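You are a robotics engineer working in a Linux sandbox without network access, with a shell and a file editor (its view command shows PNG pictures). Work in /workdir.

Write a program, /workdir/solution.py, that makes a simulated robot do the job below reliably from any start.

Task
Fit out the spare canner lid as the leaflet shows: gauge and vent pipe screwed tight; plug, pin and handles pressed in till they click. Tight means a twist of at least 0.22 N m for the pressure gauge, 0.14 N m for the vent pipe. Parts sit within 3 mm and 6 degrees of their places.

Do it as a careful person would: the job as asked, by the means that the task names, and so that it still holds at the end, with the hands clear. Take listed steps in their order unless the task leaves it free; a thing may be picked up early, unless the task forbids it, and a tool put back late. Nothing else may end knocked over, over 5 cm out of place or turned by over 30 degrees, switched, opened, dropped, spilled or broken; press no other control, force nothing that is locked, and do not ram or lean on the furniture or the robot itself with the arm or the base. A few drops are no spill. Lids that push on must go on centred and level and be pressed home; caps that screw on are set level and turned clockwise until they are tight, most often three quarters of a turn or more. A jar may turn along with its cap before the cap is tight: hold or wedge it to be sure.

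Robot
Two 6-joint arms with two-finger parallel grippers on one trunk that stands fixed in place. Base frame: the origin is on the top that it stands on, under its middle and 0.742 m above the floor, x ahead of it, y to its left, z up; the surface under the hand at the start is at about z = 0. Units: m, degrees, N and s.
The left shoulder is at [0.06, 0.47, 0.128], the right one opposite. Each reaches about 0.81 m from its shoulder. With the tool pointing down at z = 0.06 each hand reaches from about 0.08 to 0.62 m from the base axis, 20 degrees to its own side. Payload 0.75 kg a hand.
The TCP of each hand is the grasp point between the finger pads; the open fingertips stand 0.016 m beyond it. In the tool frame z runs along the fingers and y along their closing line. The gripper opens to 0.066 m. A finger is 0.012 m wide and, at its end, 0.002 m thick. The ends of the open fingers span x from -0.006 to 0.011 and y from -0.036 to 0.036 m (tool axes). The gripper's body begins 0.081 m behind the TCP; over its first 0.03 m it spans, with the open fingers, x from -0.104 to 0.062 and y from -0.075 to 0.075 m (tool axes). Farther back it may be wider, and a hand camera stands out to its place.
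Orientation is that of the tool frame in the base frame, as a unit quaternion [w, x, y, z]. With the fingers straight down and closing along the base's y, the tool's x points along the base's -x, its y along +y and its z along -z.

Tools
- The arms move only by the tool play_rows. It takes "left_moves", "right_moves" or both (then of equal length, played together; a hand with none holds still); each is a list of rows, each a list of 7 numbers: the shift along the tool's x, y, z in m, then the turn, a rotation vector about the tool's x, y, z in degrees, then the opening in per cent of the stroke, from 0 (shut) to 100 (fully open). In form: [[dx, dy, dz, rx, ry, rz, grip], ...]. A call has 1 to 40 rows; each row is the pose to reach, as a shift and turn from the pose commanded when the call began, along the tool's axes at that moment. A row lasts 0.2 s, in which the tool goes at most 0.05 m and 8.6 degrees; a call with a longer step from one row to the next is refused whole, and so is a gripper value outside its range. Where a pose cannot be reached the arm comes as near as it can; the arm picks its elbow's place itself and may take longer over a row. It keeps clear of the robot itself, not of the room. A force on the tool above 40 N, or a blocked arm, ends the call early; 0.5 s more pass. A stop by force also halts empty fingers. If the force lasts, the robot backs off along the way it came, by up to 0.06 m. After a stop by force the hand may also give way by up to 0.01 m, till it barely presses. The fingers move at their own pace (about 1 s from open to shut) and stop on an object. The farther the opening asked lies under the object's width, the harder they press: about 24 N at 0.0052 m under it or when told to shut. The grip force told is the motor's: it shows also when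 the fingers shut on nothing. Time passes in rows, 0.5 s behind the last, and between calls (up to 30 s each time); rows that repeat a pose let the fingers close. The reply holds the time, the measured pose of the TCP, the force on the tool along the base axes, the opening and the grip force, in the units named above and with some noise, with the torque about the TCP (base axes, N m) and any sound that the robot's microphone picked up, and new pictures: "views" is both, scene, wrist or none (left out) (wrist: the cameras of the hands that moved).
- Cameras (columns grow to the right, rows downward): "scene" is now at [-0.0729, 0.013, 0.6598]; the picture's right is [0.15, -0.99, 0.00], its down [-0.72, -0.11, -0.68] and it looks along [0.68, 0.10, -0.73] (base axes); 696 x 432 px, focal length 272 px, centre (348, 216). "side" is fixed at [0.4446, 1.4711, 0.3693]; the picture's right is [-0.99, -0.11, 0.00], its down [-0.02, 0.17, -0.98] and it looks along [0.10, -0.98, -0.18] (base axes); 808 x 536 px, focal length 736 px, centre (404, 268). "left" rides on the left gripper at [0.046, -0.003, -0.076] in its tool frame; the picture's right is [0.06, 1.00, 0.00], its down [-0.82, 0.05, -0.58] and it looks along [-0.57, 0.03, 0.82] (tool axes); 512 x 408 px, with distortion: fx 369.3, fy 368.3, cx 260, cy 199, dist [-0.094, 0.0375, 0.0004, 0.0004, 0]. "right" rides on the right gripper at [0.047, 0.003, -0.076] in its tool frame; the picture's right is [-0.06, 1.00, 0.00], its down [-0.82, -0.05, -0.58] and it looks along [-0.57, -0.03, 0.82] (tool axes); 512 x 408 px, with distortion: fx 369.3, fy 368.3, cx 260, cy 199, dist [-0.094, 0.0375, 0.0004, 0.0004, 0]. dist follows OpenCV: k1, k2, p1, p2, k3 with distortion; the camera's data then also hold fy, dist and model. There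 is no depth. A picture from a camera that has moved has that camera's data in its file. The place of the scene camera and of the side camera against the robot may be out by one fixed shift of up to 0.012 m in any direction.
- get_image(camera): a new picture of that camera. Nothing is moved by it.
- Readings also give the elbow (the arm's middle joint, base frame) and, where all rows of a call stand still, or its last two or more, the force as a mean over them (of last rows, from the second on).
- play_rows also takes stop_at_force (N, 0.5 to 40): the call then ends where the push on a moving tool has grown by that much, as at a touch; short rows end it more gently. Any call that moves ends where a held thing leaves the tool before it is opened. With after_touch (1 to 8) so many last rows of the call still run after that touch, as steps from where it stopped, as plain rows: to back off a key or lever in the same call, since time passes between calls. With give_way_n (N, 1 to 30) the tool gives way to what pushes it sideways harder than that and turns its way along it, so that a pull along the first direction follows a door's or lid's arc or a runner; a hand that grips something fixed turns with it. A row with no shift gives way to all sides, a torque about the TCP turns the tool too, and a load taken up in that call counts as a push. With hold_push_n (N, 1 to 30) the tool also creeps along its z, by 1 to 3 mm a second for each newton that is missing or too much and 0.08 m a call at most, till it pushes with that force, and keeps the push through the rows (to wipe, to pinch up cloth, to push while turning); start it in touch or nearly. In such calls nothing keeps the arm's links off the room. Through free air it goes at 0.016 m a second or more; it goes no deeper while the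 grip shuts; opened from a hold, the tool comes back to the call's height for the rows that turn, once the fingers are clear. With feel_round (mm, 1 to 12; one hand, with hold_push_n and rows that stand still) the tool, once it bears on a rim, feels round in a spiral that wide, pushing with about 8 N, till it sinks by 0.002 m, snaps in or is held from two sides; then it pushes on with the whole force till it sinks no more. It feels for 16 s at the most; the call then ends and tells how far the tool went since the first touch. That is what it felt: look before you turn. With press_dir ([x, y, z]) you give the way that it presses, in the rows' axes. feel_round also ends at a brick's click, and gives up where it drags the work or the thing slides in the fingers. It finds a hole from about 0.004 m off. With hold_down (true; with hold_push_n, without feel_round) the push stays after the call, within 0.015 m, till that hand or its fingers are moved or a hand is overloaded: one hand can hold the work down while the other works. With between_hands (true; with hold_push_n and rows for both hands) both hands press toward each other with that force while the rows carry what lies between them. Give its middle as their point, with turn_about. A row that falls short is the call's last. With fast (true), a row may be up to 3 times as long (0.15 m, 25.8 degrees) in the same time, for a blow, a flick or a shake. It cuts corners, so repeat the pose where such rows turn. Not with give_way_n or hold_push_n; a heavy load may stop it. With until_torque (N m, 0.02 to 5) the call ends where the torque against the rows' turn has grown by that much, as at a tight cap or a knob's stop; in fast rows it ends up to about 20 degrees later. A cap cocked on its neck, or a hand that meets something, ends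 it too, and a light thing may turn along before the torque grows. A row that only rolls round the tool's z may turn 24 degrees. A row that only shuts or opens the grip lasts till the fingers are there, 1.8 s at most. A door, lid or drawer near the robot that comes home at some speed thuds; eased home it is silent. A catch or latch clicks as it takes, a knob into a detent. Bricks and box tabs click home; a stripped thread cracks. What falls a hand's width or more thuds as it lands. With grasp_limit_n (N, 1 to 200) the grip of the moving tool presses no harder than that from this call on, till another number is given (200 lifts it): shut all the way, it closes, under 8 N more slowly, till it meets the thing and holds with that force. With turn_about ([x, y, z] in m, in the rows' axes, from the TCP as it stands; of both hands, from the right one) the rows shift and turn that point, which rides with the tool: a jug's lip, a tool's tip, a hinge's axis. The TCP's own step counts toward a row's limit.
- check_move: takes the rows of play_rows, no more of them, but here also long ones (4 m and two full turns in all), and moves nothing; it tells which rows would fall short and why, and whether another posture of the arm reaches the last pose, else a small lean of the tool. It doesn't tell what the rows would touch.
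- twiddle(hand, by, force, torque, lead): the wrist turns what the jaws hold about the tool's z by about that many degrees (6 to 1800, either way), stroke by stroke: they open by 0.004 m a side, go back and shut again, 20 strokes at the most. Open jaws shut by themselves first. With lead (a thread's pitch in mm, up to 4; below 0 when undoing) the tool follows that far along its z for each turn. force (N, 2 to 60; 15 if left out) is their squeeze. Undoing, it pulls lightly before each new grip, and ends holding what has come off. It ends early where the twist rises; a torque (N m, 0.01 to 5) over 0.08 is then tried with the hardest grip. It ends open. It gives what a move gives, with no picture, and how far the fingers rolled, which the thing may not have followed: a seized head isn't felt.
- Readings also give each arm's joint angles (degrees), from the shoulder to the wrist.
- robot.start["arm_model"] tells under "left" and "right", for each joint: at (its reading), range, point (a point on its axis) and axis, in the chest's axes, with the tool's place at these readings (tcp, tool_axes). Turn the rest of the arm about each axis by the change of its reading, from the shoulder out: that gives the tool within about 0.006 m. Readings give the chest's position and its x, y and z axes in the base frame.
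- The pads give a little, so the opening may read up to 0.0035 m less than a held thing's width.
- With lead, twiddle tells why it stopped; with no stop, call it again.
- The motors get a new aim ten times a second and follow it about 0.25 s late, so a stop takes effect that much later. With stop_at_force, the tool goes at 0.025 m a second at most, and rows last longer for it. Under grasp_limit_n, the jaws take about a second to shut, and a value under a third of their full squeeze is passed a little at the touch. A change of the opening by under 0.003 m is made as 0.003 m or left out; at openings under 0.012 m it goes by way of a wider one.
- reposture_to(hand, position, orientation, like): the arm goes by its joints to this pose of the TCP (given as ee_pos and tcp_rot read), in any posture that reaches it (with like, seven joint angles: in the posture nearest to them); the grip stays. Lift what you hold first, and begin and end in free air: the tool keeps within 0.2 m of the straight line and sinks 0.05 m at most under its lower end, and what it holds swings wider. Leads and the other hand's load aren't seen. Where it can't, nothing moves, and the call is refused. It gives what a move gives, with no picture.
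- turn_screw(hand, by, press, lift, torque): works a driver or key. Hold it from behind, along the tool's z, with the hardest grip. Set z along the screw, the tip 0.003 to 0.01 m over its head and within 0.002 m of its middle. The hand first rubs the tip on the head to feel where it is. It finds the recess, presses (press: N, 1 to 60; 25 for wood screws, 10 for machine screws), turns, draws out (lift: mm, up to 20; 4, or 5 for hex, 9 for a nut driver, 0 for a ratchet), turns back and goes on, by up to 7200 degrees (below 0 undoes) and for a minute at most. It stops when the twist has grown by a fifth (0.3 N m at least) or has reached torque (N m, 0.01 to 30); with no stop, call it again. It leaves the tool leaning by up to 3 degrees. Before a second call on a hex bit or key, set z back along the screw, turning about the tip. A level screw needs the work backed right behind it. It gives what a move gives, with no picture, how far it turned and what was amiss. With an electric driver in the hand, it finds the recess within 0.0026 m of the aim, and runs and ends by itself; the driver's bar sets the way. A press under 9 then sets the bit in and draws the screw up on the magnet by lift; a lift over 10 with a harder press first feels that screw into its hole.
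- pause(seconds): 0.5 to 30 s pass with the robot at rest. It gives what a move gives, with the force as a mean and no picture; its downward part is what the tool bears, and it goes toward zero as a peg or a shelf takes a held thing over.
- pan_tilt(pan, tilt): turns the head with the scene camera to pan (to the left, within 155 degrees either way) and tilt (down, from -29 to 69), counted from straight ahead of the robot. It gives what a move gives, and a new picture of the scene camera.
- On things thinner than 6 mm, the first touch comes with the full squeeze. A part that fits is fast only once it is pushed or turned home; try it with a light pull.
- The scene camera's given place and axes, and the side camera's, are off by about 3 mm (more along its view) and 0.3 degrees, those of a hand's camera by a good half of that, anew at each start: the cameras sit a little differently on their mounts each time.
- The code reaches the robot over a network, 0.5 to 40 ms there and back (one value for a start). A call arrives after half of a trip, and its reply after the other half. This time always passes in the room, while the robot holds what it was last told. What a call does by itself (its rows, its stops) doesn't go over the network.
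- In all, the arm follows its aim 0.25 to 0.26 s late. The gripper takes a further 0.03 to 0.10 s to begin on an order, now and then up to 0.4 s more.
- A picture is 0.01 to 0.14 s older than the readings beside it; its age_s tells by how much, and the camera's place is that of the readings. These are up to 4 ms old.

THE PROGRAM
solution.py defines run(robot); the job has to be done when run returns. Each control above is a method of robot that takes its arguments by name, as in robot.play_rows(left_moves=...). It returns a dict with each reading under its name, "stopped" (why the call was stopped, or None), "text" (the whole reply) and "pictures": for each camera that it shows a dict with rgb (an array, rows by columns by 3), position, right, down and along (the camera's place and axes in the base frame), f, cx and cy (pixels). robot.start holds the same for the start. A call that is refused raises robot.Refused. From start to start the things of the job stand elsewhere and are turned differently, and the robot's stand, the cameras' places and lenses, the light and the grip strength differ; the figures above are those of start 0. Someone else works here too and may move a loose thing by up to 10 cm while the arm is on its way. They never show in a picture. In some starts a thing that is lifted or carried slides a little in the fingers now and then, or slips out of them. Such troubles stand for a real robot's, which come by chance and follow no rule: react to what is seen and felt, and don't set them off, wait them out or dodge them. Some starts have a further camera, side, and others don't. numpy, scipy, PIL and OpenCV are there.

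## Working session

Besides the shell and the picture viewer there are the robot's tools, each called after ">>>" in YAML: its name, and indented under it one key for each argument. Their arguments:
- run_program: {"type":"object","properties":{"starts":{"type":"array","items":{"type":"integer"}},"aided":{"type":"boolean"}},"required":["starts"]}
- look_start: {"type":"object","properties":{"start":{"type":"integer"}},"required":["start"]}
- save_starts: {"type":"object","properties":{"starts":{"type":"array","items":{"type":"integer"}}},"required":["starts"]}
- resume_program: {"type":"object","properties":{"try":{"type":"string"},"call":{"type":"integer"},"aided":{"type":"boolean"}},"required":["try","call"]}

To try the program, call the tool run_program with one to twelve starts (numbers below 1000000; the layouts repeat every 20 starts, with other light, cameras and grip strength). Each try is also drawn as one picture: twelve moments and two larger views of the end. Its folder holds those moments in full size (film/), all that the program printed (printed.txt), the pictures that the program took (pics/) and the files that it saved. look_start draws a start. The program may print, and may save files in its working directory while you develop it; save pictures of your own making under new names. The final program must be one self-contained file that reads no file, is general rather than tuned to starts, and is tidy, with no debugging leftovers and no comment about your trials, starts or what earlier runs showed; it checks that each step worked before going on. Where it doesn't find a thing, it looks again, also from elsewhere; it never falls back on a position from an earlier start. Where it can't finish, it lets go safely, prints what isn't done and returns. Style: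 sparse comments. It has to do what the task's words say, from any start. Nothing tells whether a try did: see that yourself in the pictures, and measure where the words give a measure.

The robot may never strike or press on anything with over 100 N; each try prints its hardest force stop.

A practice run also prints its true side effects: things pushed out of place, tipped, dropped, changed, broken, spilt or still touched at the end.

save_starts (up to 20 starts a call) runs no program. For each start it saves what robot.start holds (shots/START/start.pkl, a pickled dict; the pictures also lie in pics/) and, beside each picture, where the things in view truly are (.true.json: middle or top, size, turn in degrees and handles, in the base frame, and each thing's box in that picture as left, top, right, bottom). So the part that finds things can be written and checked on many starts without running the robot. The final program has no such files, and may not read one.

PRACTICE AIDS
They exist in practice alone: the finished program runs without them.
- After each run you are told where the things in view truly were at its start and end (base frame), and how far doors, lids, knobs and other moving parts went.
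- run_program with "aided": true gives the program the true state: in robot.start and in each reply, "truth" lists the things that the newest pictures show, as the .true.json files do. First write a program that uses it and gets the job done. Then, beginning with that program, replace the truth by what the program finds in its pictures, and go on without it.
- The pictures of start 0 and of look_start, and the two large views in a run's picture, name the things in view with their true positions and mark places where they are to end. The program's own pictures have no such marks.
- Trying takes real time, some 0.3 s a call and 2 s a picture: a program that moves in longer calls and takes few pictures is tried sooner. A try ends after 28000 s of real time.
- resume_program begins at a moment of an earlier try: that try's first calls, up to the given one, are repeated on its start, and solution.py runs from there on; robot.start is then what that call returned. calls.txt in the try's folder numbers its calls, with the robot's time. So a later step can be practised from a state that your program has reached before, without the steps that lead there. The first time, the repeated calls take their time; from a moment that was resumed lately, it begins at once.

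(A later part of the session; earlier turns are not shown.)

```bash
cd /workdir && cat src/f_job.py
```

```text
# ---------------------------------------------------------------- the job

class Job:
    def __init__(self, robot):
        self.faults = Trouble, robot.Refused
        self.arms = {side: Arm(robot, side) for side in ('left', 'right')}
        self.lid = np.eye(4)
        self.weight = Part(WEIGHT, 'left', (0, 72, 73.2))
        self.parts = [Part(WASHER, 'right', (0, 0, 56.4), holder=(100, -310, 22)),
                      Part(GAUGE, 'right', (0, 0, 60.4)),
                      Part(VENT, 'left', (0, 72, 55.3), holder=(110, 235, 32)),
                      self.weight,
                      Part(RING, 'left', (0, 72, 77.3), holder=(25, 235, 23.5)),
                      Part(RING, 'left', (0, 72, 84.3), holder=(25, 320, 23.5)),
                      Part(PLUG, 'right', (0, -72, 54.4)),
                      Part(PIN, 'right', (-72, 0, 54.3)),
                      Part(HANDLE, 'left', (0, 160.4, 28.2)),
                      Part(HANDLE, 'right', (0, -160.4, 28.2))]

    # the scene, and getting about in it

    def other(self, arm):
        return self.arms['right' if arm.side == 'left' else 'left']

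    def known(self, without=None):
        solids = BOARD + HOLDERS + placed(LID, self.lid) + [s for arm in self.arms.values() for s in stand_solids(arm)]
        return solids + [solid for part in self.parts if part is not without for solid in part.solids()]

    def scene(self, arm, without=None):
        """Everything that this arm has to keep clear of."""
        return self.known(without) + LEAFLET + arm_solids(self.other(arm))

    def seat(self, part):
        seat = self.lid @ part.seat
        if part.kind is RING:
            seat[:2, 3] = self.weight.middle()[:2]
        return seat

    def go(self, arm, q, held=None):
        load = np.zeros((0, 3)) if held is None else apply(held.in_hand, held.kind.hull[::3])
        stops = None if q is None else Planner(self, arm, held).route(q, load)
        if stops is None:
            raise Trouble('no free way')
        arm.swing(*stops)

    def park(self, arm):
        if np.abs(arm.q - arm.parking).max() > rad(4):
            self.go(arm, arm.parking)

    def use(self, side):
        self.park(self.other(self.arms[side]))
        return self.arms[side]

    # looking

    def calibrate(self, arm):
        g = arm.sign
        plan = [((0, 0.04 * g, 0.04), -60 * g, -5, 0.33), ((0, 0.06 * g, 0.04), -10 * g, -15, 0.25),
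                ((0, 0.16 * g, 0.03), 10 * g, 10, 0.24), ((0, 0.06 * g, 0.04), -75 * g, 25, 0.24),
                ((0, 0.07 * g, 0.04), -120 * g, -15, 0.23), ((0, 0.14 * g, 0.03), -170 * g, 0, 0.25)]
        for point, yaw, pitch, distance in plan * 2:
            q = arm.joints(arm.aimed_at(np.array(point), yaw, pitch, distance if arm.sightings else 0.33))
            if q is None or len(arm.sightings) == len(plan):
                continue
            arm.swing(q)
            view = arm.look()
            if not arm.sightings:
                arm.sight, (arm.finger_info, arm.finger_pull) = view, view.mount_from_fingers()
            fit = locate(LID, view, *((0.02, 3) if arm.sightings else (0.13, 12)))
            note_view('cal', view, quality=fit.quality)  #D
            if fit.quality > 0.42:
                arm.calibrate(view, fit)
        arm.swing(arm.parking)
        if len(arm.sightings) < 3:
            raise Trouble('cannot find the lid')

    def recognise(self, part, views, spot, expected=None):
        """The best fit of a part near a spot; its quality counts colour and support too."""
        kind, known = part.kind, self.known(part)
        twins = [other.middle() for other in self.parts if other.kind is kind and other is not part and other.T is not None]
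        guesses = [expected] if expected is not None else search(kind, views, spot, known)
        if kind is HANDLE and expected is None:
            guesses += [T @ shift(2 * kind.middle) @ spin(X, 180) for T in guesses[:3]]
        reaches = (10, 8, 6, 4, 3, 2, 2) if kind.radius > 0.03 else (6, 4, 3, 2, 2)
        fits = [Fit(kind.shape, T, views, spread(8, 15), reaches, known, slop=1) for T in guesses]
        for fit in fits:
            fit.T = tidy(kind, fit.T)
            fit.quality = merit(kind, fit, views, known) * all(norm(apply(fit.T, kind.middle) - twin) > 4 * MM for twin in twins)
        return max(fits, key=lambda fit: fit.quality)

    def survey(self, side, wanted):
        """Look over one side from above; every loose part there gets leads to where it may lie."""
        arm = self.use(side)

        def area(step):
            more = 0.05 if arm.surveys else 0
            spots = np.array([(x, y * arm.sign, 0.02 if np.hypot(x, y) > 0.125 else 0.06)
                              for x in np.arange(-0.225 - more, 0.255 + more, step) for y in np.arange(0.015 - more, 0.47 + more, step)])
            clear = np.min([solid.distance(spots) for solid in LEAFLET + stand_solids(arm)], 0) > 0.015
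            return spots[clear & (np.hypot(*spots.T[:2]) > (0 if more else 0.145))]

        views, spots = [], area(0.004)
        for q in Planner(self, arm).overviews(area(0.03), (0, 30, 15, 45)[arm.surveys % 4]):
            stops = Planner(self, arm).route(q)
            if stops:
                arm.swing(*stops)
                arm.fingers(STROKE)
                views.append(arm.look())
                note_view('survey', views[-1])  #D
        arm.surveys += 1
        loose = [part for part in self.parts if part is wanted or part.side == side and not part.placed]
        for part in loose:
            part.leads, part.T = part.holder if part.T is None else [part.middle()], None
        for part in sorted(loose, key=lambda part: (CLEAREST_FIRST.index(part.kind), part is wanted)):
            self.sight(part, views, spots)

    def sight(self, part, views, spots):
        kind, fits = part.kind, []
        marked = [solid for solid in self.known() if solid.half[0] < 0.08 or solid.T[2, 3] < 0.01 and solid.cylinder]
        for spot in part.leads + blobs(kind, views, marked, spots, 3 + 2 * (kind not in (PLUG, PIN))):
            near = [view for view in views if view.shows(spot)]
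            near.sort(key=lambda view: norm(view.T[:3, 3] - spot) - view.shows(spot + kind.hull[::5] - kind.middle).mean())
            fits += [self.recognise(part, near[:3], spot)] if near else []
            if len(near) > 1 and fits[-1].quality > 0.7:
                break
        fits = sorted((fit for fit in fits if fit.quality > 0.38), key=lambda fit: -fit.quality)[:3]
        part.T, part.leads = fits[0].T if fits else None, [apply(fit.T, kind.middle) for fit in fits]
        say('sight', kind.name, np.array([fit.quality for fit in fits]), part.T is not None and part.middle() * 1e3)  #D

    def look_round(self, arm, spot, radius):
        views = []
        for stops in itertools.islice(Planner(self, arm).viewpoints(spot, radius), 3):
            arm.swing(*stops)
            arm.fingers(STROKE)
            views.append(arm.look())
            note_view('round', views[-1], point=spot)  #D
        return views

    def track_lid(self, views):
        fitted = [part for part in self.parts if part.done]
        hiding = [solid for part in self.parts for solid in part.solids()]
        fit = Fit(LID, self.lid, views, spread((3, 3, 0.02), (0.01, 0.01, 1)), (8, 6, 4, 3, 2), hiding, slop=0.05, spacing=5)
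        say('lid', fit.quality, fit.count, fit.T)  #D
        if fit.quality > 0.35 and fit.count > 150:
            for part in fitted:
                part.T = fit.T @ inv(self.lid) @ part.T
            self.lid = fit.T

    def examine(self, part, spot):
        """Look at a spot closely from three sides; tells whether the part is there."""
        if abs(spot[1]) > 0.19:
            part.side = 'left' if spot[1] > 0 else 'right'
        views = self.look_round(self.use(part.side), spot, part.kind.radius)
        if not views:
            return False
        fits = []
        if part.placed:
            self.track_lid(views)
            fits.append(self.recognise(part, views, spot, part.T))
        if not fits or fits[0].quality < 0.55:
            fits.append(self.recognise(part, views, spot))
        fit = max(fits, key=lambda fit: fit.quality)
        note('fit', T=fit.T, kind=part.kind.name, n=len(views))  #D
        say('examine', part.kind.name, len(views), np.array([f.quality for f in fits]), apply(fit.T, part.kind.middle) * 1e3, truth_of(self.arms[part.side], part, fit.T))  #D
        if fit.quality < 0.4:
            part.T, part.placed = None, False
            return False
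        part.T, part.views = fit.T, views
        for other in self.parts:
            if other is not part and other.T is not None and not other.done and norm(other.middle() - spot) < 0.04 + other.kind.radius:
                fit = self.recognise(other, views, other.middle())
                other.T = fit.T if fit.quality > 0.4 else None
        return True

    def find(self, part):
        """Find a part exactly: where it was last seen, else by looking over the table again."""
        own, far = part.side, self.other(self.arms[part.side]).side
        part.leads = ([] if part.T is None else [part.middle()]) + part.leads[1:]
        for side in (None, own, own, far, own, far):
            if side:
                self.survey(side, part)
            while part.leads:
                if self.examine(part, part.leads.pop(0)):
                    part.leads = []
                    return
        raise Lost('cannot find the ' + part.kind.name)

    def seated(self, part):
        off = inv(self.seat(part)) @ part.T
        say('off', off, angle(off[:3, 2], Z)) if part.placed else 0  #D
        mm, degrees = (2.5, 5) if part.kind is WEIGHT else (3.8, 8)
        return (norm(off[:2, 3]) < mm * MM and -4 * MM < off[2, 3] < part.kind.drop + 3.2 * MM
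                and angle(off[:3, 2], Z) < degrees and (part.kind is not HANDLE or abs(off[1, 0]) < 0.12))

    # handling

    def pick(self, part, grasp):
        arm, kind = self.arms[part.side], part.kind
        arm.fingers(grasp.opening)
        self.go(arm, arm.joints(part.T @ grasp.T @ shift(-Z * 0.045)))
        view, known = arm.look(), self.known(part)
        alone = Fit(kind.shape, part.T, [view], spread(1.5, 2), (8, 6, 4, 3, 2), known)
        both = Fit(kind.shape, part.T, part.views + [view] * 2, spread(3, 5), others=known, slop=1.5)
        note_view('pre', view, T=alone.T, kind=kind.name)  #D
        say('pre', alone.quality, alone.count, both.quality, inv(part.T) @ alone.T, inv(part.T) @ both.T)  #D
        if alone.count > 30 and (alone.quality < 0.3 or norm(apply(alone.T, kind.middle) - part.middle()) > 5 * MM):
            raise Trouble('it has moved')
        part.T, part.grasp = both.T, grasp
        at = part.T @ grasp.T
        arm.slide(at @ shift(-Z * 0.012), step=0.008)
        arm.settle(at @ shift(-Z * 0.012), grasp.pad, within=(1.2, 1.2, 2), tilt=1.5, tries=4)
        arm.slide(at, step=0.003)
        arm.settle(at, grasp.pad, within=(0.7, 0.7, 0.7), tries=6)
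        part.taken_at, part.clicks = arm.tool(), arm.clicks
        part.tried.append(grasp.key)
        say('at', inv(at) @ arm.tool())  #D
        if norm(apply(part.taken_at, grasp.pad) - apply(at, grasp.pad)) > 3 * MM:
            raise Trouble('something is in the way')
        arm.fingers(0)
        say('grip', inv(at) @ arm.tool(), arm.gap * 1e3, grasp.width * 1e3, arm.reply[arm.side + '_grip_force'])  #D
        if not grasp.fits(arm.gap):
            raise Trouble('missed')
        part.in_hand, part.T, part.placed = inv(part.taken_at) @ part.T, None, False
        arm.slide(shift(Z * 0.035) @ arm.tool(), step=0.005)
        self.check_hold(part)

    def check_hold(self, part):
        """See how the part sits in the fingers now. The pads keep it centred and square to them."""
        arm, grasp = self.arms[part.side], part.grasp
        view = arm.look()
        if not grasp.fits(arm.gap):
            raise Trouble('it slipped')
        held = part.in_hand @ grasp.frame
        held = shift(-Y * held[1, 3]) @ held @ pose(rot(rotvec(turn_onto(Y, held[1, :3])) * grasp.squared))
        shape, guess = placed(part.kind.shape, inv(grasp.frame)), arm.tool() @ held
        prior = spread((1.5, 0.3, 1.5), np.where(grasp.squared, 0.2, 3))

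        def fitted(reach, x=0, z=0, pitch=0):
            fit = Fit(shape, guess @ shift(np.array([x, 0, z]) * MM) @ spin(Y, pitch), [view], prior, (reach, 6, 4, 3, 2))
            change = untwist(inv(guess) @ fit.T)
            return fit.quality - 8 * norm(change[:3]) - 0.2 * norm(change[3:]), fit

        fits = [fitted(reach) for reach in (6, 10, 16)]
        if max(fits, key=by_cost)[0] < 0.6:
            fits += [fitted(12, pitch=pitch) for pitch in (-24, -12, 12, 24)]
            fits += [fitted(12, x, z) for x, z in itertools.product((-5, 0, 5), repeat=2)]
        fit = max(fits, key=by_cost)[1]
        part.in_hand = inv(arm.tool()) @ (fit.T if fit.quality > 0.25 else guess) @ inv(grasp.frame)
        note_view('held', view, T=arm.tool() @ part.in_hand, kind=part.kind.name)  #D
        say('held', fit.quality, fit.count, inv(guess) @ fit.T, arm.gap * 1e3, truth_of(arm, part, arm.tool() @ part.in_hand))  #D
        return view

    def hover(self, part, places):
        """Bring a held part over the handiest of the places; returns that place and the view of it."""
        arm = self.arms[part.side]
        for _ in range(4):
            grasp = copy.copy(part.grasp)
            grasp.T = inv(part.in_hand)
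            place = Planner(self, arm, part).best_place(places, grasp, needed=-1.5 * MM)[1]
            if place is None:
                break
            self.go(arm, arm.joints(shift(Z * (part.kind.entry + 0.02)) @ place @ grasp.T), part)
            view = self.check_hold(part)
            change = untwist(grasp.T @ part.in_hand)
            if norm(change[:3]) < 4 * MM and norm(change[3:]) < rad(5):
                return place, view
        raise Trouble('it sits badly in the fingers')

    def lower(self, part, target, gate):
        """Let a held part down, lined up exactly as it passes the gate; returns how high it stays."""
        arm, entry, tip = self.arms[part.side], part.kind.entry, part.in_hand[:3, 3]

        def at(height):
            return shift(Z * height) @ target @ inv(part.in_hand)

        def height():
            return (arm.tool() @ part.in_hand - target)[2, 3]

        for h, within in [(entry + 4 * MM, 0.8)] + [(gate + 4 * MM, 0.6)] * (0 < gate < entry) + [(gate + 1.5 * MM, 0.45)] * (gate > 0):
            arm.slide(at(h), step=0.004)
            arm.settle(at(h), tip, within=(within, within, 0.9), tries=8)
            say('  settled', inv(target) @ arm.tool() @ part.in_hand)  #D
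        for h in np.linspace(h, -1.5 * MM, 2 + int(h / 0.003))[1:]:
            arm.slide(at(h), step=0.002, touching=True)
            say('  to', h * 1e3, inv(target) @ arm.tool() @ part.in_hand)  #D
            if height() > h + 3.8 * MM:
                break
        arm.relax()
        if height() > max(gate - 3 * MM, 3 * MM) and gate and part.kind is not RING:
            arm.push(8, feel_round=5)
            arm.push(1)
            say('  felt', inv(target) @ arm.tool() @ part.in_hand)  #D
        return height()

    def put(self, part, places, on_lid):
        arm, kind = self.arms[part.side], part.kind
        gate = on_lid * kind.entry
        if on_lid and kind is RING:
            gate = (self.weight.T - places[0])[2, 3] + WEIGHT_SHOULDER
        for attempt in range(5):
            target, view = self.hover(part, places)
            if on_lid:
                assembly = placed(LID, self.lid) + [solid for other in self.parts if other.done for solid in other.solids()]
                fit = Fit(assembly, np.eye(4), [view], spread(0.5, 0.15), others=placed(kind.shape, arm.tool() @ part.in_hand))
                aside = (apply(fit.T, target[:3, 3]) - target[:3, 3]) * (fit.quality > 0.4 and fit.count > 60)
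                say('aside', fit.quality, fit.count, (apply(fit.T, target[:3, 3]) - target[:3, 3]) * 1e3)  #D
                target = shift(aside * [1, 1, 0] + apply(spin(Z, 100 * attempt), X) * 1.3 * MM * (attempt > 0)) @ target
            if self.lower(part, target, gate) < (3 if on_lid else 6) * MM:
                part.T, part.in_hand, part.placed = arm.tool() @ part.in_hand, None, on_lid
                return self.withdraw(arm, part.grasp.opening)
            arm.slide(shift(Z * (kind.entry + 0.02)) @ target @ inv(part.in_hand), step=0.004)
        raise Trouble('it does not go on')

    def withdraw(self, arm, opening):
        arm.fingers(opening)
        for way in (-arm.tool()[:3, 2], Z):
            T = shift(way * 0.04) @ arm.tool()
            if arm.joints(T, margin=1) is not None:
                return arm.slide(T, step=0.006)

    def recover(self, part):
        """After a mishap: put back what the hand still holds, let go and back off."""
        arm = self.arms[part.side]
        arm.relax()
        if part.in_hand is not None and arm.holds():
            arm.slide(shift(Z * 0.02) @ arm.tool(), step=0.005)
            self.go(arm, arm.joints(shift(Z * 0.035) @ part.taken_at), part)
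            arm.slide(shift(Z * MM) @ part.taken_at, step=0.003)
            arm.relax()
            part.T = arm.tool() @ part.in_hand
        part.in_hand = None
        if Planner(self, arm).room([arm.tool()], STROKE) < 0.02:
            self.withdraw(arm, max(arm.opening, part.grasp.opening if part.grasp else 0))

    def press(self, part):
        """Press a part home with the shut fingers, harder and harder until it clicks."""
        arm, planner = self.arms[part.side], Planner(self, self.arms[part.side], part)
        top = apply(part.T, 2 * part.kind.middle)
        tools = [shift(top) @ facing(yaw) @ shift(-FINGERTIP) for yaw in range(0, 360, 20)]
        costs = [(planner.strain([T, shift(Z * 0.03) @ T]), T) for T in tools if planner.room([T], 0) > 4 * MM]
        at = min((option for option in costs if option[0] is not None), key=by_cost, default=(0, None))[1]
        if at is None:
            raise Trouble('no room to press it')
        arm.fingers(0)
        self.go(arm, arm.joints(shift(Z * 0.03) @ at))
        arm.slide(shift(Z * 3 * MM) @ at, step=0.006)
        arm.settle(shift(Z * 3 * MM) @ at, FINGERTIP, within=(0.8, 0.8, 1.5), tilt=2, tries=6)
        for force in (10, 17, 24, 30, 30):
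            arm.push(force)
            say('  push', force, inv(at) @ arm.tool(), arm.force)  #D
            part.caught = arm.clicks > part.clicks
            if part.caught:
                break
        arm.push(1)
        self.withdraw(arm, 0)
        if not part.caught:
            raise Trouble('it does not click')

    def screw(self, part):
        """Turn a part that stands on its stud clockwise, stroke by stroke, until it is tight."""
        arm, kind, seat = self.arms[part.side], part.kind, self.seat(part)
        grasp = part.grasp = Grasp(kind, len(kind.grips) - 1, 0, 0, 4.5 if kind.round else 13)
        grasp.opening, rise = (grasp.width + 9 * MM, 0) if kind.round else (STROKE, 0.022)
        yaw = deg(np.arctan2(part.T[1, 0], part.T[0, 0]))
        part.T = pose(spin(Z, yaw)[:3, :3], seat[:3, 3])
        q = next((q for q in (arm.joints(part.T @ alike @ grasp.T) for alike in kind.alike) if q is not None), None)
        if q is None:
            raise Trouble('out of reach')

        def over(roll, height=0.0):
            return shift(Z * height) @ arm.tool(np.r_[q[:5], rad(roll)])

        planner = Planner(self, arm, part)
        runs = itertools.groupby(range(-168, 169, 4), lambda roll: planner.room([over(roll)], grasp.opening) > 3.5 * MM)
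        low, *_, high = max((list(run) for free, run in runs if free), key=len, default=[0, 0])
        start = low if kind.round else low + (deg(q[5]) - low) % 180
        say('window', low, high, start)  #D
        arm.fingers(grasp.opening)
        self.go(arm, arm.joints(over(start, 0.06)))
        arm.slide(over(start, 0.01), step=0.006)
        arm.settle(over(start, 0.01), within=(1, 1, 1.5), tilt=1.5, tries=5)
        turned, wanted = 0, kind.torque + 0.32
        for _ in range(40):
            if (arm.tool() - over(start))[2, 3] > 4 * MM:
                arm.slide(over(start), step=0.004)
            arm.settle(over(start), within=(0.8, 0.8, 1), tilt=2, tries=5)
            arm.fingers(0)
            if not grasp.fits(arm.gap):
                raise Trouble('missed')
            start = deg(arm.q[5])
            stopped = arm.roll(high, may_stop=True, until_torque=0.28)
            most = arm.torque
            for _ in range(8 * stopped):
                if most > wanted or arm.aim[5] > rad(high + 2):
                    break
                arm.play([arm.aim + ROLL * rad(2)] * 2)
                most = max(most, arm.torque)
                say('    step', deg(arm.q[5]), arm.torque)  #D
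            end = deg(arm.q[5])
            turned, part.T = turned + end - start, part.T @ spin(Z, start - end)
            part.caught = part.caught or turned > 120
            say('  stroke', turned, (inv(seat) @ arm.tool())[:3, 3] * 1e3, most, arm.gap * 1e3)  #D
            if most > wanted:
                return self.withdraw(arm, grasp.opening)
            if stopped and turned > 700 or turned > 1300:
                wanted = max(wanted - 0.04, kind.torque + 0.15)
            arm.fingers(grasp.opening)
            if rise:
                arm.slide(over(end, rise), step=0.008)
            start = low if kind.round else low + (end - low) % 180
            arm.roll(start)
        raise Trouble('it does not get tight')

    def fit_out(self, part):
        """Look at the part and do what it needs next, until it is fitted."""
        trouble = None
        for _ in range(12):
            try:
                if trouble:
                    self.recover(part)
                    trouble = None
                if not part.caught:
                    self.find(part)
                if part.caught or self.seated(part):
                    part.placed = True
                    if part.kind.finish:
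                        getattr(self, part.kind.finish)(part)
                    part.done, part.views = True, []
                    return
                seats = [shift(Z * part.kind.drop) @ self.seat(part) @ spin(Z, a) for a in range(0, 360, 180 if part.kind is HANDLE else 15)]
                grasp, places = Planner(self, self.use(part.side), part).plan(seats)
                self.pick(part, grasp)
                self.put(part, places, places is seats)
            except self.faults as fault:
                trouble = fault
                say('TROUBLE', part.kind.name, fault)  #D
        if trouble:
            self.recover(part)
        raise Lost(f'could not fit the {part.kind.name}: {trouble or "it does not stay in its place"}')

    def run(self):
        for arm in self.arms.values():
            arm.swing(arm.parking)
        for arm in self.arms.values():
            self.calibrate(arm)
        for part in self.parts:
            mark(self, 'before %d' % self.parts.index(part))  #D
            self.fit_out(part)
```

```bash
cd /workdir && cat dev/mk.sh dev/logger.py dev/main.py dev/off.py dev/p1.py dev/v4.py dev/tr.py dev/d4.py; ls /tmp/*.pkl; df -h /workdir | tail -1
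```

```text
#!/bin/bash
cd /workdir; cat src/[a-y]_*.py dev/logger.py > dev/core.py; cat dev/core.py "$@" > solution.py; python3 -c "import ast;ast.parse(open('solution.py').read())"
import pickle,time as _time
LOG=[]; CALLS=[0]; TRUTH={}; T0=_time.time()
np.set_printoptions(suppress=True,linewidth=250,precision=3)
def note(tag,**kw): LOG.append(dict(tag=tag,call=CALLS[0],**kw))
def note_view(tag,v,**kw):
    a=v.arm; p=a.reply['pictures'][a.side]
    note(tag,side=a.side,q=v.q,gap=v.gap,pic=p,truth=a.reply.get('truth'),errors=a.errors.copy(),t=a.reply['time_s'],**kw)
def fmt(x):
    if isinstance(x,np.ndarray) and x.shape==(4,4): return '['+' '.join('%.1f'%v for v in untwist(x)*[1e3,1e3,1e3,57.3,57.3,57.3])+']'
    if isinstance(x,np.ndarray): return '('+' '.join('%.2f'%v for v in x.ravel())+')'
    if isinstance(x,float): return '%.2f'%x
    return str(x)
def say(*a): print('%d|%.0f'%(CALLS[0],_time.time()-T0),*map(fmt,a),flush=True)
NAMES={'washer':'gauge washer','gauge':'pressure gauge','vent pipe':'vent pipe','weight':'regulator weight','ring':'weight ring','plug':'safety plug','pin':'lock pin','handle':'lid handle'}
def truth_of(arm,part,T):
    c=apply(T,part.kind.middle); ts=[t for t in arm.reply.get('truth') or [] if t['name']==NAMES[part.kind.name]]
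    if not ts or 'lid' not in TRUTH: return ''
    t=min(ts,key=lambda t:norm(t['centre']-TRUTH['lid']-c)); return 'true-est %s tilt %s/%.1f yaw %s'%(fmt((t['centre']-TRUTH['lid']-c)*1e3),t['tilt'],angle(T[:3,2],Z),t['yaw'])
class Counting:
    def __init__(s,r): s.r=r; s.start=r.start; s.Refused=r.Refused
    def __getattr__(s,n):
        f=getattr(s.r,n)
        def g(*a,**k):
            CALLS[0]+=1; r=f(*a,**k)
            if isinstance(r,dict):
                if r.get('stopped'): say('  STOPPED',r['stopped'])
                for key in r:
                    if 'sound' in key or 'heard' in key: say('  SOUND',key,r[key])
            return r
        return g
def freeze(job):
    return dict(arms={s:{k:(v if k!='reply' else {a:b for a,b in v.items() if a!='pictures'}) for k,v in a.__dict__.items() if k not in('robot','sight')} for s,a in job.arms.items()},
      parts=[{k:v for k,v in p.__dict__.items() if k not in('kind','views','grasp')} for p in job.parts],truth=dict(TRUTH),call=CALLS[0],
      job={k:v for k,v in job.__dict__.items() if isinstance(v,np.ndarray)})
MARKS={}
def mark(job,name): MARKS[name]=pickle.loads(pickle.dumps(freeze(job))); say('MARK',name)
def thaw(robot,run,name):
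    d=pickle.load(open(f'/workdir/runs/{run}/log.pkl','rb')); m=d['marks'][name]; now=robot.start; robot.start=d['start']; job=Job(robot)
    for s,a in job.arms.items(): a.sight=View(a,d['start']['pictures'][s]); a.__dict__.update(m['arms'][s])
    for p,v in zip(job.parts,m['parts']): p.__dict__.update(v)
    job.__dict__.update(m.get('job',{})); TRUTH.update(m['truth']); CALLS[0]=m['call']; return job
def save_log(arms,start):
    pickle.dump(dict(log=LOG,start=start,errors={s:a.errors for s,a in arms.items()},marks=MARKS,trace=TRACE),open('log.pkl','wb'))
def seed_truth(job,robot):
    tr={}
    for t in robot.start['truth']: tr.setdefault(t['name'],[]).append(np.array(t['centre']))
    TRUTH['lid']=lid=tr['spare canner lid'][0]*[1,1,0]
    for p in job.parts:
        cs=tr.get(NAMES[p.kind.name],[])
        if p.kind is HANDLE: cs[:]=sorted(cs,key=lambda c:c[1]*(1 if p.side=='right' else -1))
        if cs: p.centre=cs.pop(0)-lid; p.T=shift(p.centre-p.kind.middle)
TRACE=[]
_play=Arm.play
def _traced(self,aims,**o):
    a0=self.aim.copy()
    try: return _play(self,aims,**o)
    finally: TRACE.append(dict(call=CALLS[0],side=self.side,a0=a0,a1=np.array(aims[-1]),q=self.q.copy(),F=self.force.copy(),M=self.torque,gap=self.gap,t=self.reply['time_s'],o=list(o),wind=self.wind.copy(),tool=self.tool(),n=len(aims)))
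Arm.play=_traced
def seed_lid(robot):
    for t in robot.start.get('truth') or []:
        if t['name']=='spare canner lid': TRUTH['lid']=np.array(t['centre'])*[1,1,0]
def run(robot):
    robot=Counting(robot); job=Job(robot); seed_lid(robot)
    try: job.run(); [job.park(a) for a in job.arms.values()]; say('ALL DONE')
    except (Lost,Trouble) as e: say('GAVE UP',e)
    finally: save_log(job.arms,robot.start)
import sys,pickle,glob,time; sys.path.insert(0,'/workdir/dev')
from core import *
np.set_printoptions(suppress=True,linewidth=220,precision=4)
class Fake:
    Refused=KeyError
    def __init__(s,start): s.start=start
def load(run):
    d=pickle.load(open(f'/workdir/runs/{run}/log.pkl','rb')); arms={s:Arm(Fake(d['start']),s) for s in ('left','right')}
    for s,a in arms.items(): a.adopt(d['errors'][s])
    return d,arms
def view(e,arms):
    a=arms[e['side']]; a.q=e['q']; a.gap=e['gap']; return View(a,e['pic'])
def show(x): return (np.array(x)*[1e3,1e3,1e3,57.3,57.3,57.3]).round(1)
def overlay(v,items,sc=2,crop=None,flip=True,sp=3):
    im=cv2.resize(v.rgb[...,::-1],None,fx=sc,fy=sc,interpolation=cv2.INTER_CUBIC)
    for k,(shape,T) in enumerate(items):
        _,uv,_,_,seen=v.sample(shape,T,sp)
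        for u in uv[seen]: cv2.circle(im,tuple(((u+.5)*sc*8-4).round().astype(int)),5,[(0,255,0),(255,0,255),(255,255,0),(0,0,255)][k%4],-1,cv2.LINE_AA,3)
    if crop is not None:
        (u,w),h=crop; h=int(h*sc); u=int(np.clip(u,0,511)*sc); w=int(np.clip(w,0,407)*sc); im=cv2.copyMakeBorder(im,h,h,h,h,0)[w:w+2*h,u:u+2*h]
    return im[::-1,::-1].copy() if flip else im
def sheet(ims,cols,out='/workdir/view/a.png'):
    h=max(i.shape[0] for i in ims); w=max(i.shape[1] for i in ims); rows=(len(ims)+cols-1)//cols
    M=np.zeros((rows*h,cols*w,3),np.uint8)
    for k,i in enumerate(ims): M[k//cols*h:k//cols*h+i.shape[0],k%cols*w:k%cols*w+i.shape[1]]=i
    cv2.imwrite(out,M)
def label(im,t): cv2.putText(im,t,(3,12),0,0.42,(0,255,0),1); return im
from off import *
import core
from d2 import runs
OUT={**pickle.load(open('/tmp/close0.pkl','rb')),**pickle.load(open('/tmp/close1.pkl','rb'))}
msg=[]; core.say=lambda *a: msg.append(a)
for run in runs[int(sys.argv[1])::2]:
    d,arms=load(run); job=Job(Fake(d['start'])); job.arms=arms; line=run[9:];t0=time.time(); del d
    for a in arms.values(): a.q=a.parking
    for k,p in enumerate(job.parts):
        if (run,k) in OUT:
            p.T=OUT[run,k][0]
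            if p.kind is HANDLE and p.T[2,2]<-.5: p.T=p.T@shift(2*p.kind.middle)@spin(X,180)
            p.T=tidy(p.kind,p.T)
        else: p.T=shift(p.holder[0]-p.kind.middle)
    for p in job.parts:
        a=arms[p.side]; a.q=a.parking; seats=[shift(Z*p.kind.drop)@job.seat(p)@spin(Z,y) for y in range(0,360,180 if p.kind is HANDLE else 15)]
        line+=' |'+p.kind.name[:2]
        for step in range(3):
            try: g,places=Planner(job,a,p).plan(seats)
            except Trouble: line+=' NONE'; break
            c,place=Planner(job,a,p).best_place(places,g); a.gap=g.opening
            r1=Planner(job,a).route(a.joints(p.T@g.T@shift(-Z*.045))); a.q=a.joints(shift(Z*.035)@p.T@g.T); a.gap=g.width
            r2=Planner(job,a,p).route(a.joints(shift(Z*(p.kind.entry+.02))@place@g.T),apply(inv(g.T),p.kind.hull[::3]))
            line+=' %.1f:%d%s%s'%(msg[-1][2],g.key[1],'' if r1 else 'R1','' if r2 else 'R2'); p.T=tidy(p.kind,place); a.q=a.parking
            if places is seats: break
        p.T=shift(-Z*p.kind.drop)@p.T if norm((p.T-seats[0])[:3,3])<.01 else job.seat(p)
    print(line,'%.0fs'%(time.time()-t0),flush=True)
from off import *
d,arms=load(sys.argv[1]); tags=sys.argv[2].split(','); sc=float(sys.argv[3]); cols=int(sys.argv[4]); h=int(sys.argv[5]) if len(sys.argv)>5 else 0
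K={k.name:k for k in (WASHER,RING,VENT,WEIGHT,PLUG,PIN,HANDLE,GAUGE)}
ims=[]
for k,e in enumerate(d['log']):
    if 'pic' in e and (e['tag'] in tags or str(k) in tags or tags==['all']):
        arms[e['side']].adopt(e['errors']); v=view(e,arms); items=[]; crop=None
        if 'T' in e and 'kind' in e:
            items=[(K[e['kind']].shape,e['T'])]
            if h: crop=(v.pixels(apply(e['T'],K[e['kind']].middle)),h)
        elif 'point' in e and h: crop=(v.pixels(e['point']),h)
        elif h: crop=((256,204),h)
        ims.append(label(overlay(v,items,sc,crop,sp=5),'%d %s %s %.1f'%(k,e['tag'],e['side'],e['gap']*1e3)))
sheet(ims,cols); print([(k,e['tag']) for k,e in enumerate(d['log']) if 'pic' in e])
from off import *
d=pickle.load(open(f'/workdir/runs/{sys.argv[1]}/log.pkl','rb')); last={}
for e in d['trace']:
    p=last.get(e['side'],e); last[e['side']]=e
    if int(sys.argv[2])<=e['call']<=int(sys.argv[3]):
        f=lambda v,k=2:' '.join('%6.*f'%(k,x) for x in v)
        print(e['call'],e['side'][0],'n%2d'%e['n'],'daim',f(deg(e['a1']-e['a0'])),'|dq',f(deg(e['q']-p['q'])),'|lead',f(deg(e['a1']-e['q']+sag(e['q']))),'|p',f(e['tool'][:3,3]*1e3,1),'F',f(e['F'],1),'%.1f'%(e['gap']*1e3),' '.join(e['o']))
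from off import *
import core
from d2 import truth_at,runs
core.say=lambda *a:0
for run in runs[int(sys.argv[1])::2]:
    d,arms=load(run); lid=np.array([t['centre'] for t in d['start']['truth'] if t['name']=='spare canner lid'][0])*[1,1,0]
    job=Job(Fake(d['start'])); job.arms=arms; line=run[4:];t0=time.time()
    for side in ('left','right'):
        es=[e for e in d['log'] if e['tag']=='survey' and e['side']==side]; vs=[view(e,arms) for e in es]; a=arms[side]
        spots=np.array([(x,y*a.sign,.02) for x in np.arange(-.225,.255,.004) for y in np.arange(.015,.47,.004)])
        spots=spots[(np.min([s.distance(spots) for s in LEAFLET+stand_solids(a)],0)>.015)&(np.hypot(*spots.T[:2])>.145)]
        for p in sorted([p for p in job.parts if p.side==side],key=lambda p:CLEAREST_FIRST.index(p.kind)):
            p.leads=p.holder; job.sight(p,vs,spots); ts=np.array(truth_at(es,NAMES[p.kind.name],side))-lid
            es_=[norm(ts-l,axis=1).min()*1e3 for l in p.leads]
            line+=' |%s '%p.kind.name[:2]+','.join('%.0f'%e for e in es_)
    print(line,'%.0fs'%(time.time()-t0),flush=True)
/tmp/close0.pkl
/tmp/close1.pkl
/dev/vda        252G  3.3G   78G   5% /
```

View /workdir/start0/pics/000_scene.png

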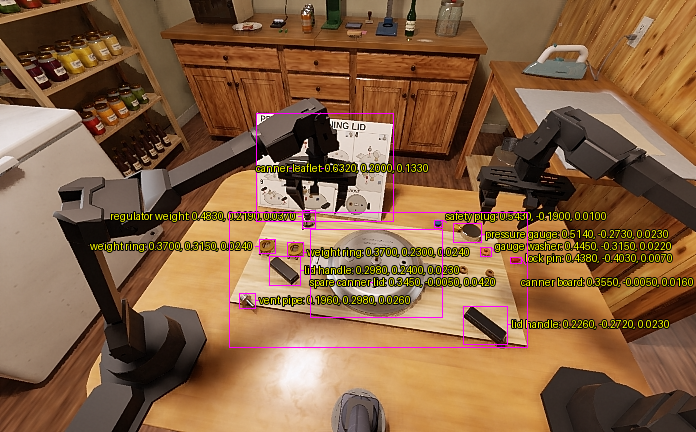

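```bash
cd /workdir && dev/mk.sh dev/main.py
```

```text
(no output)
```

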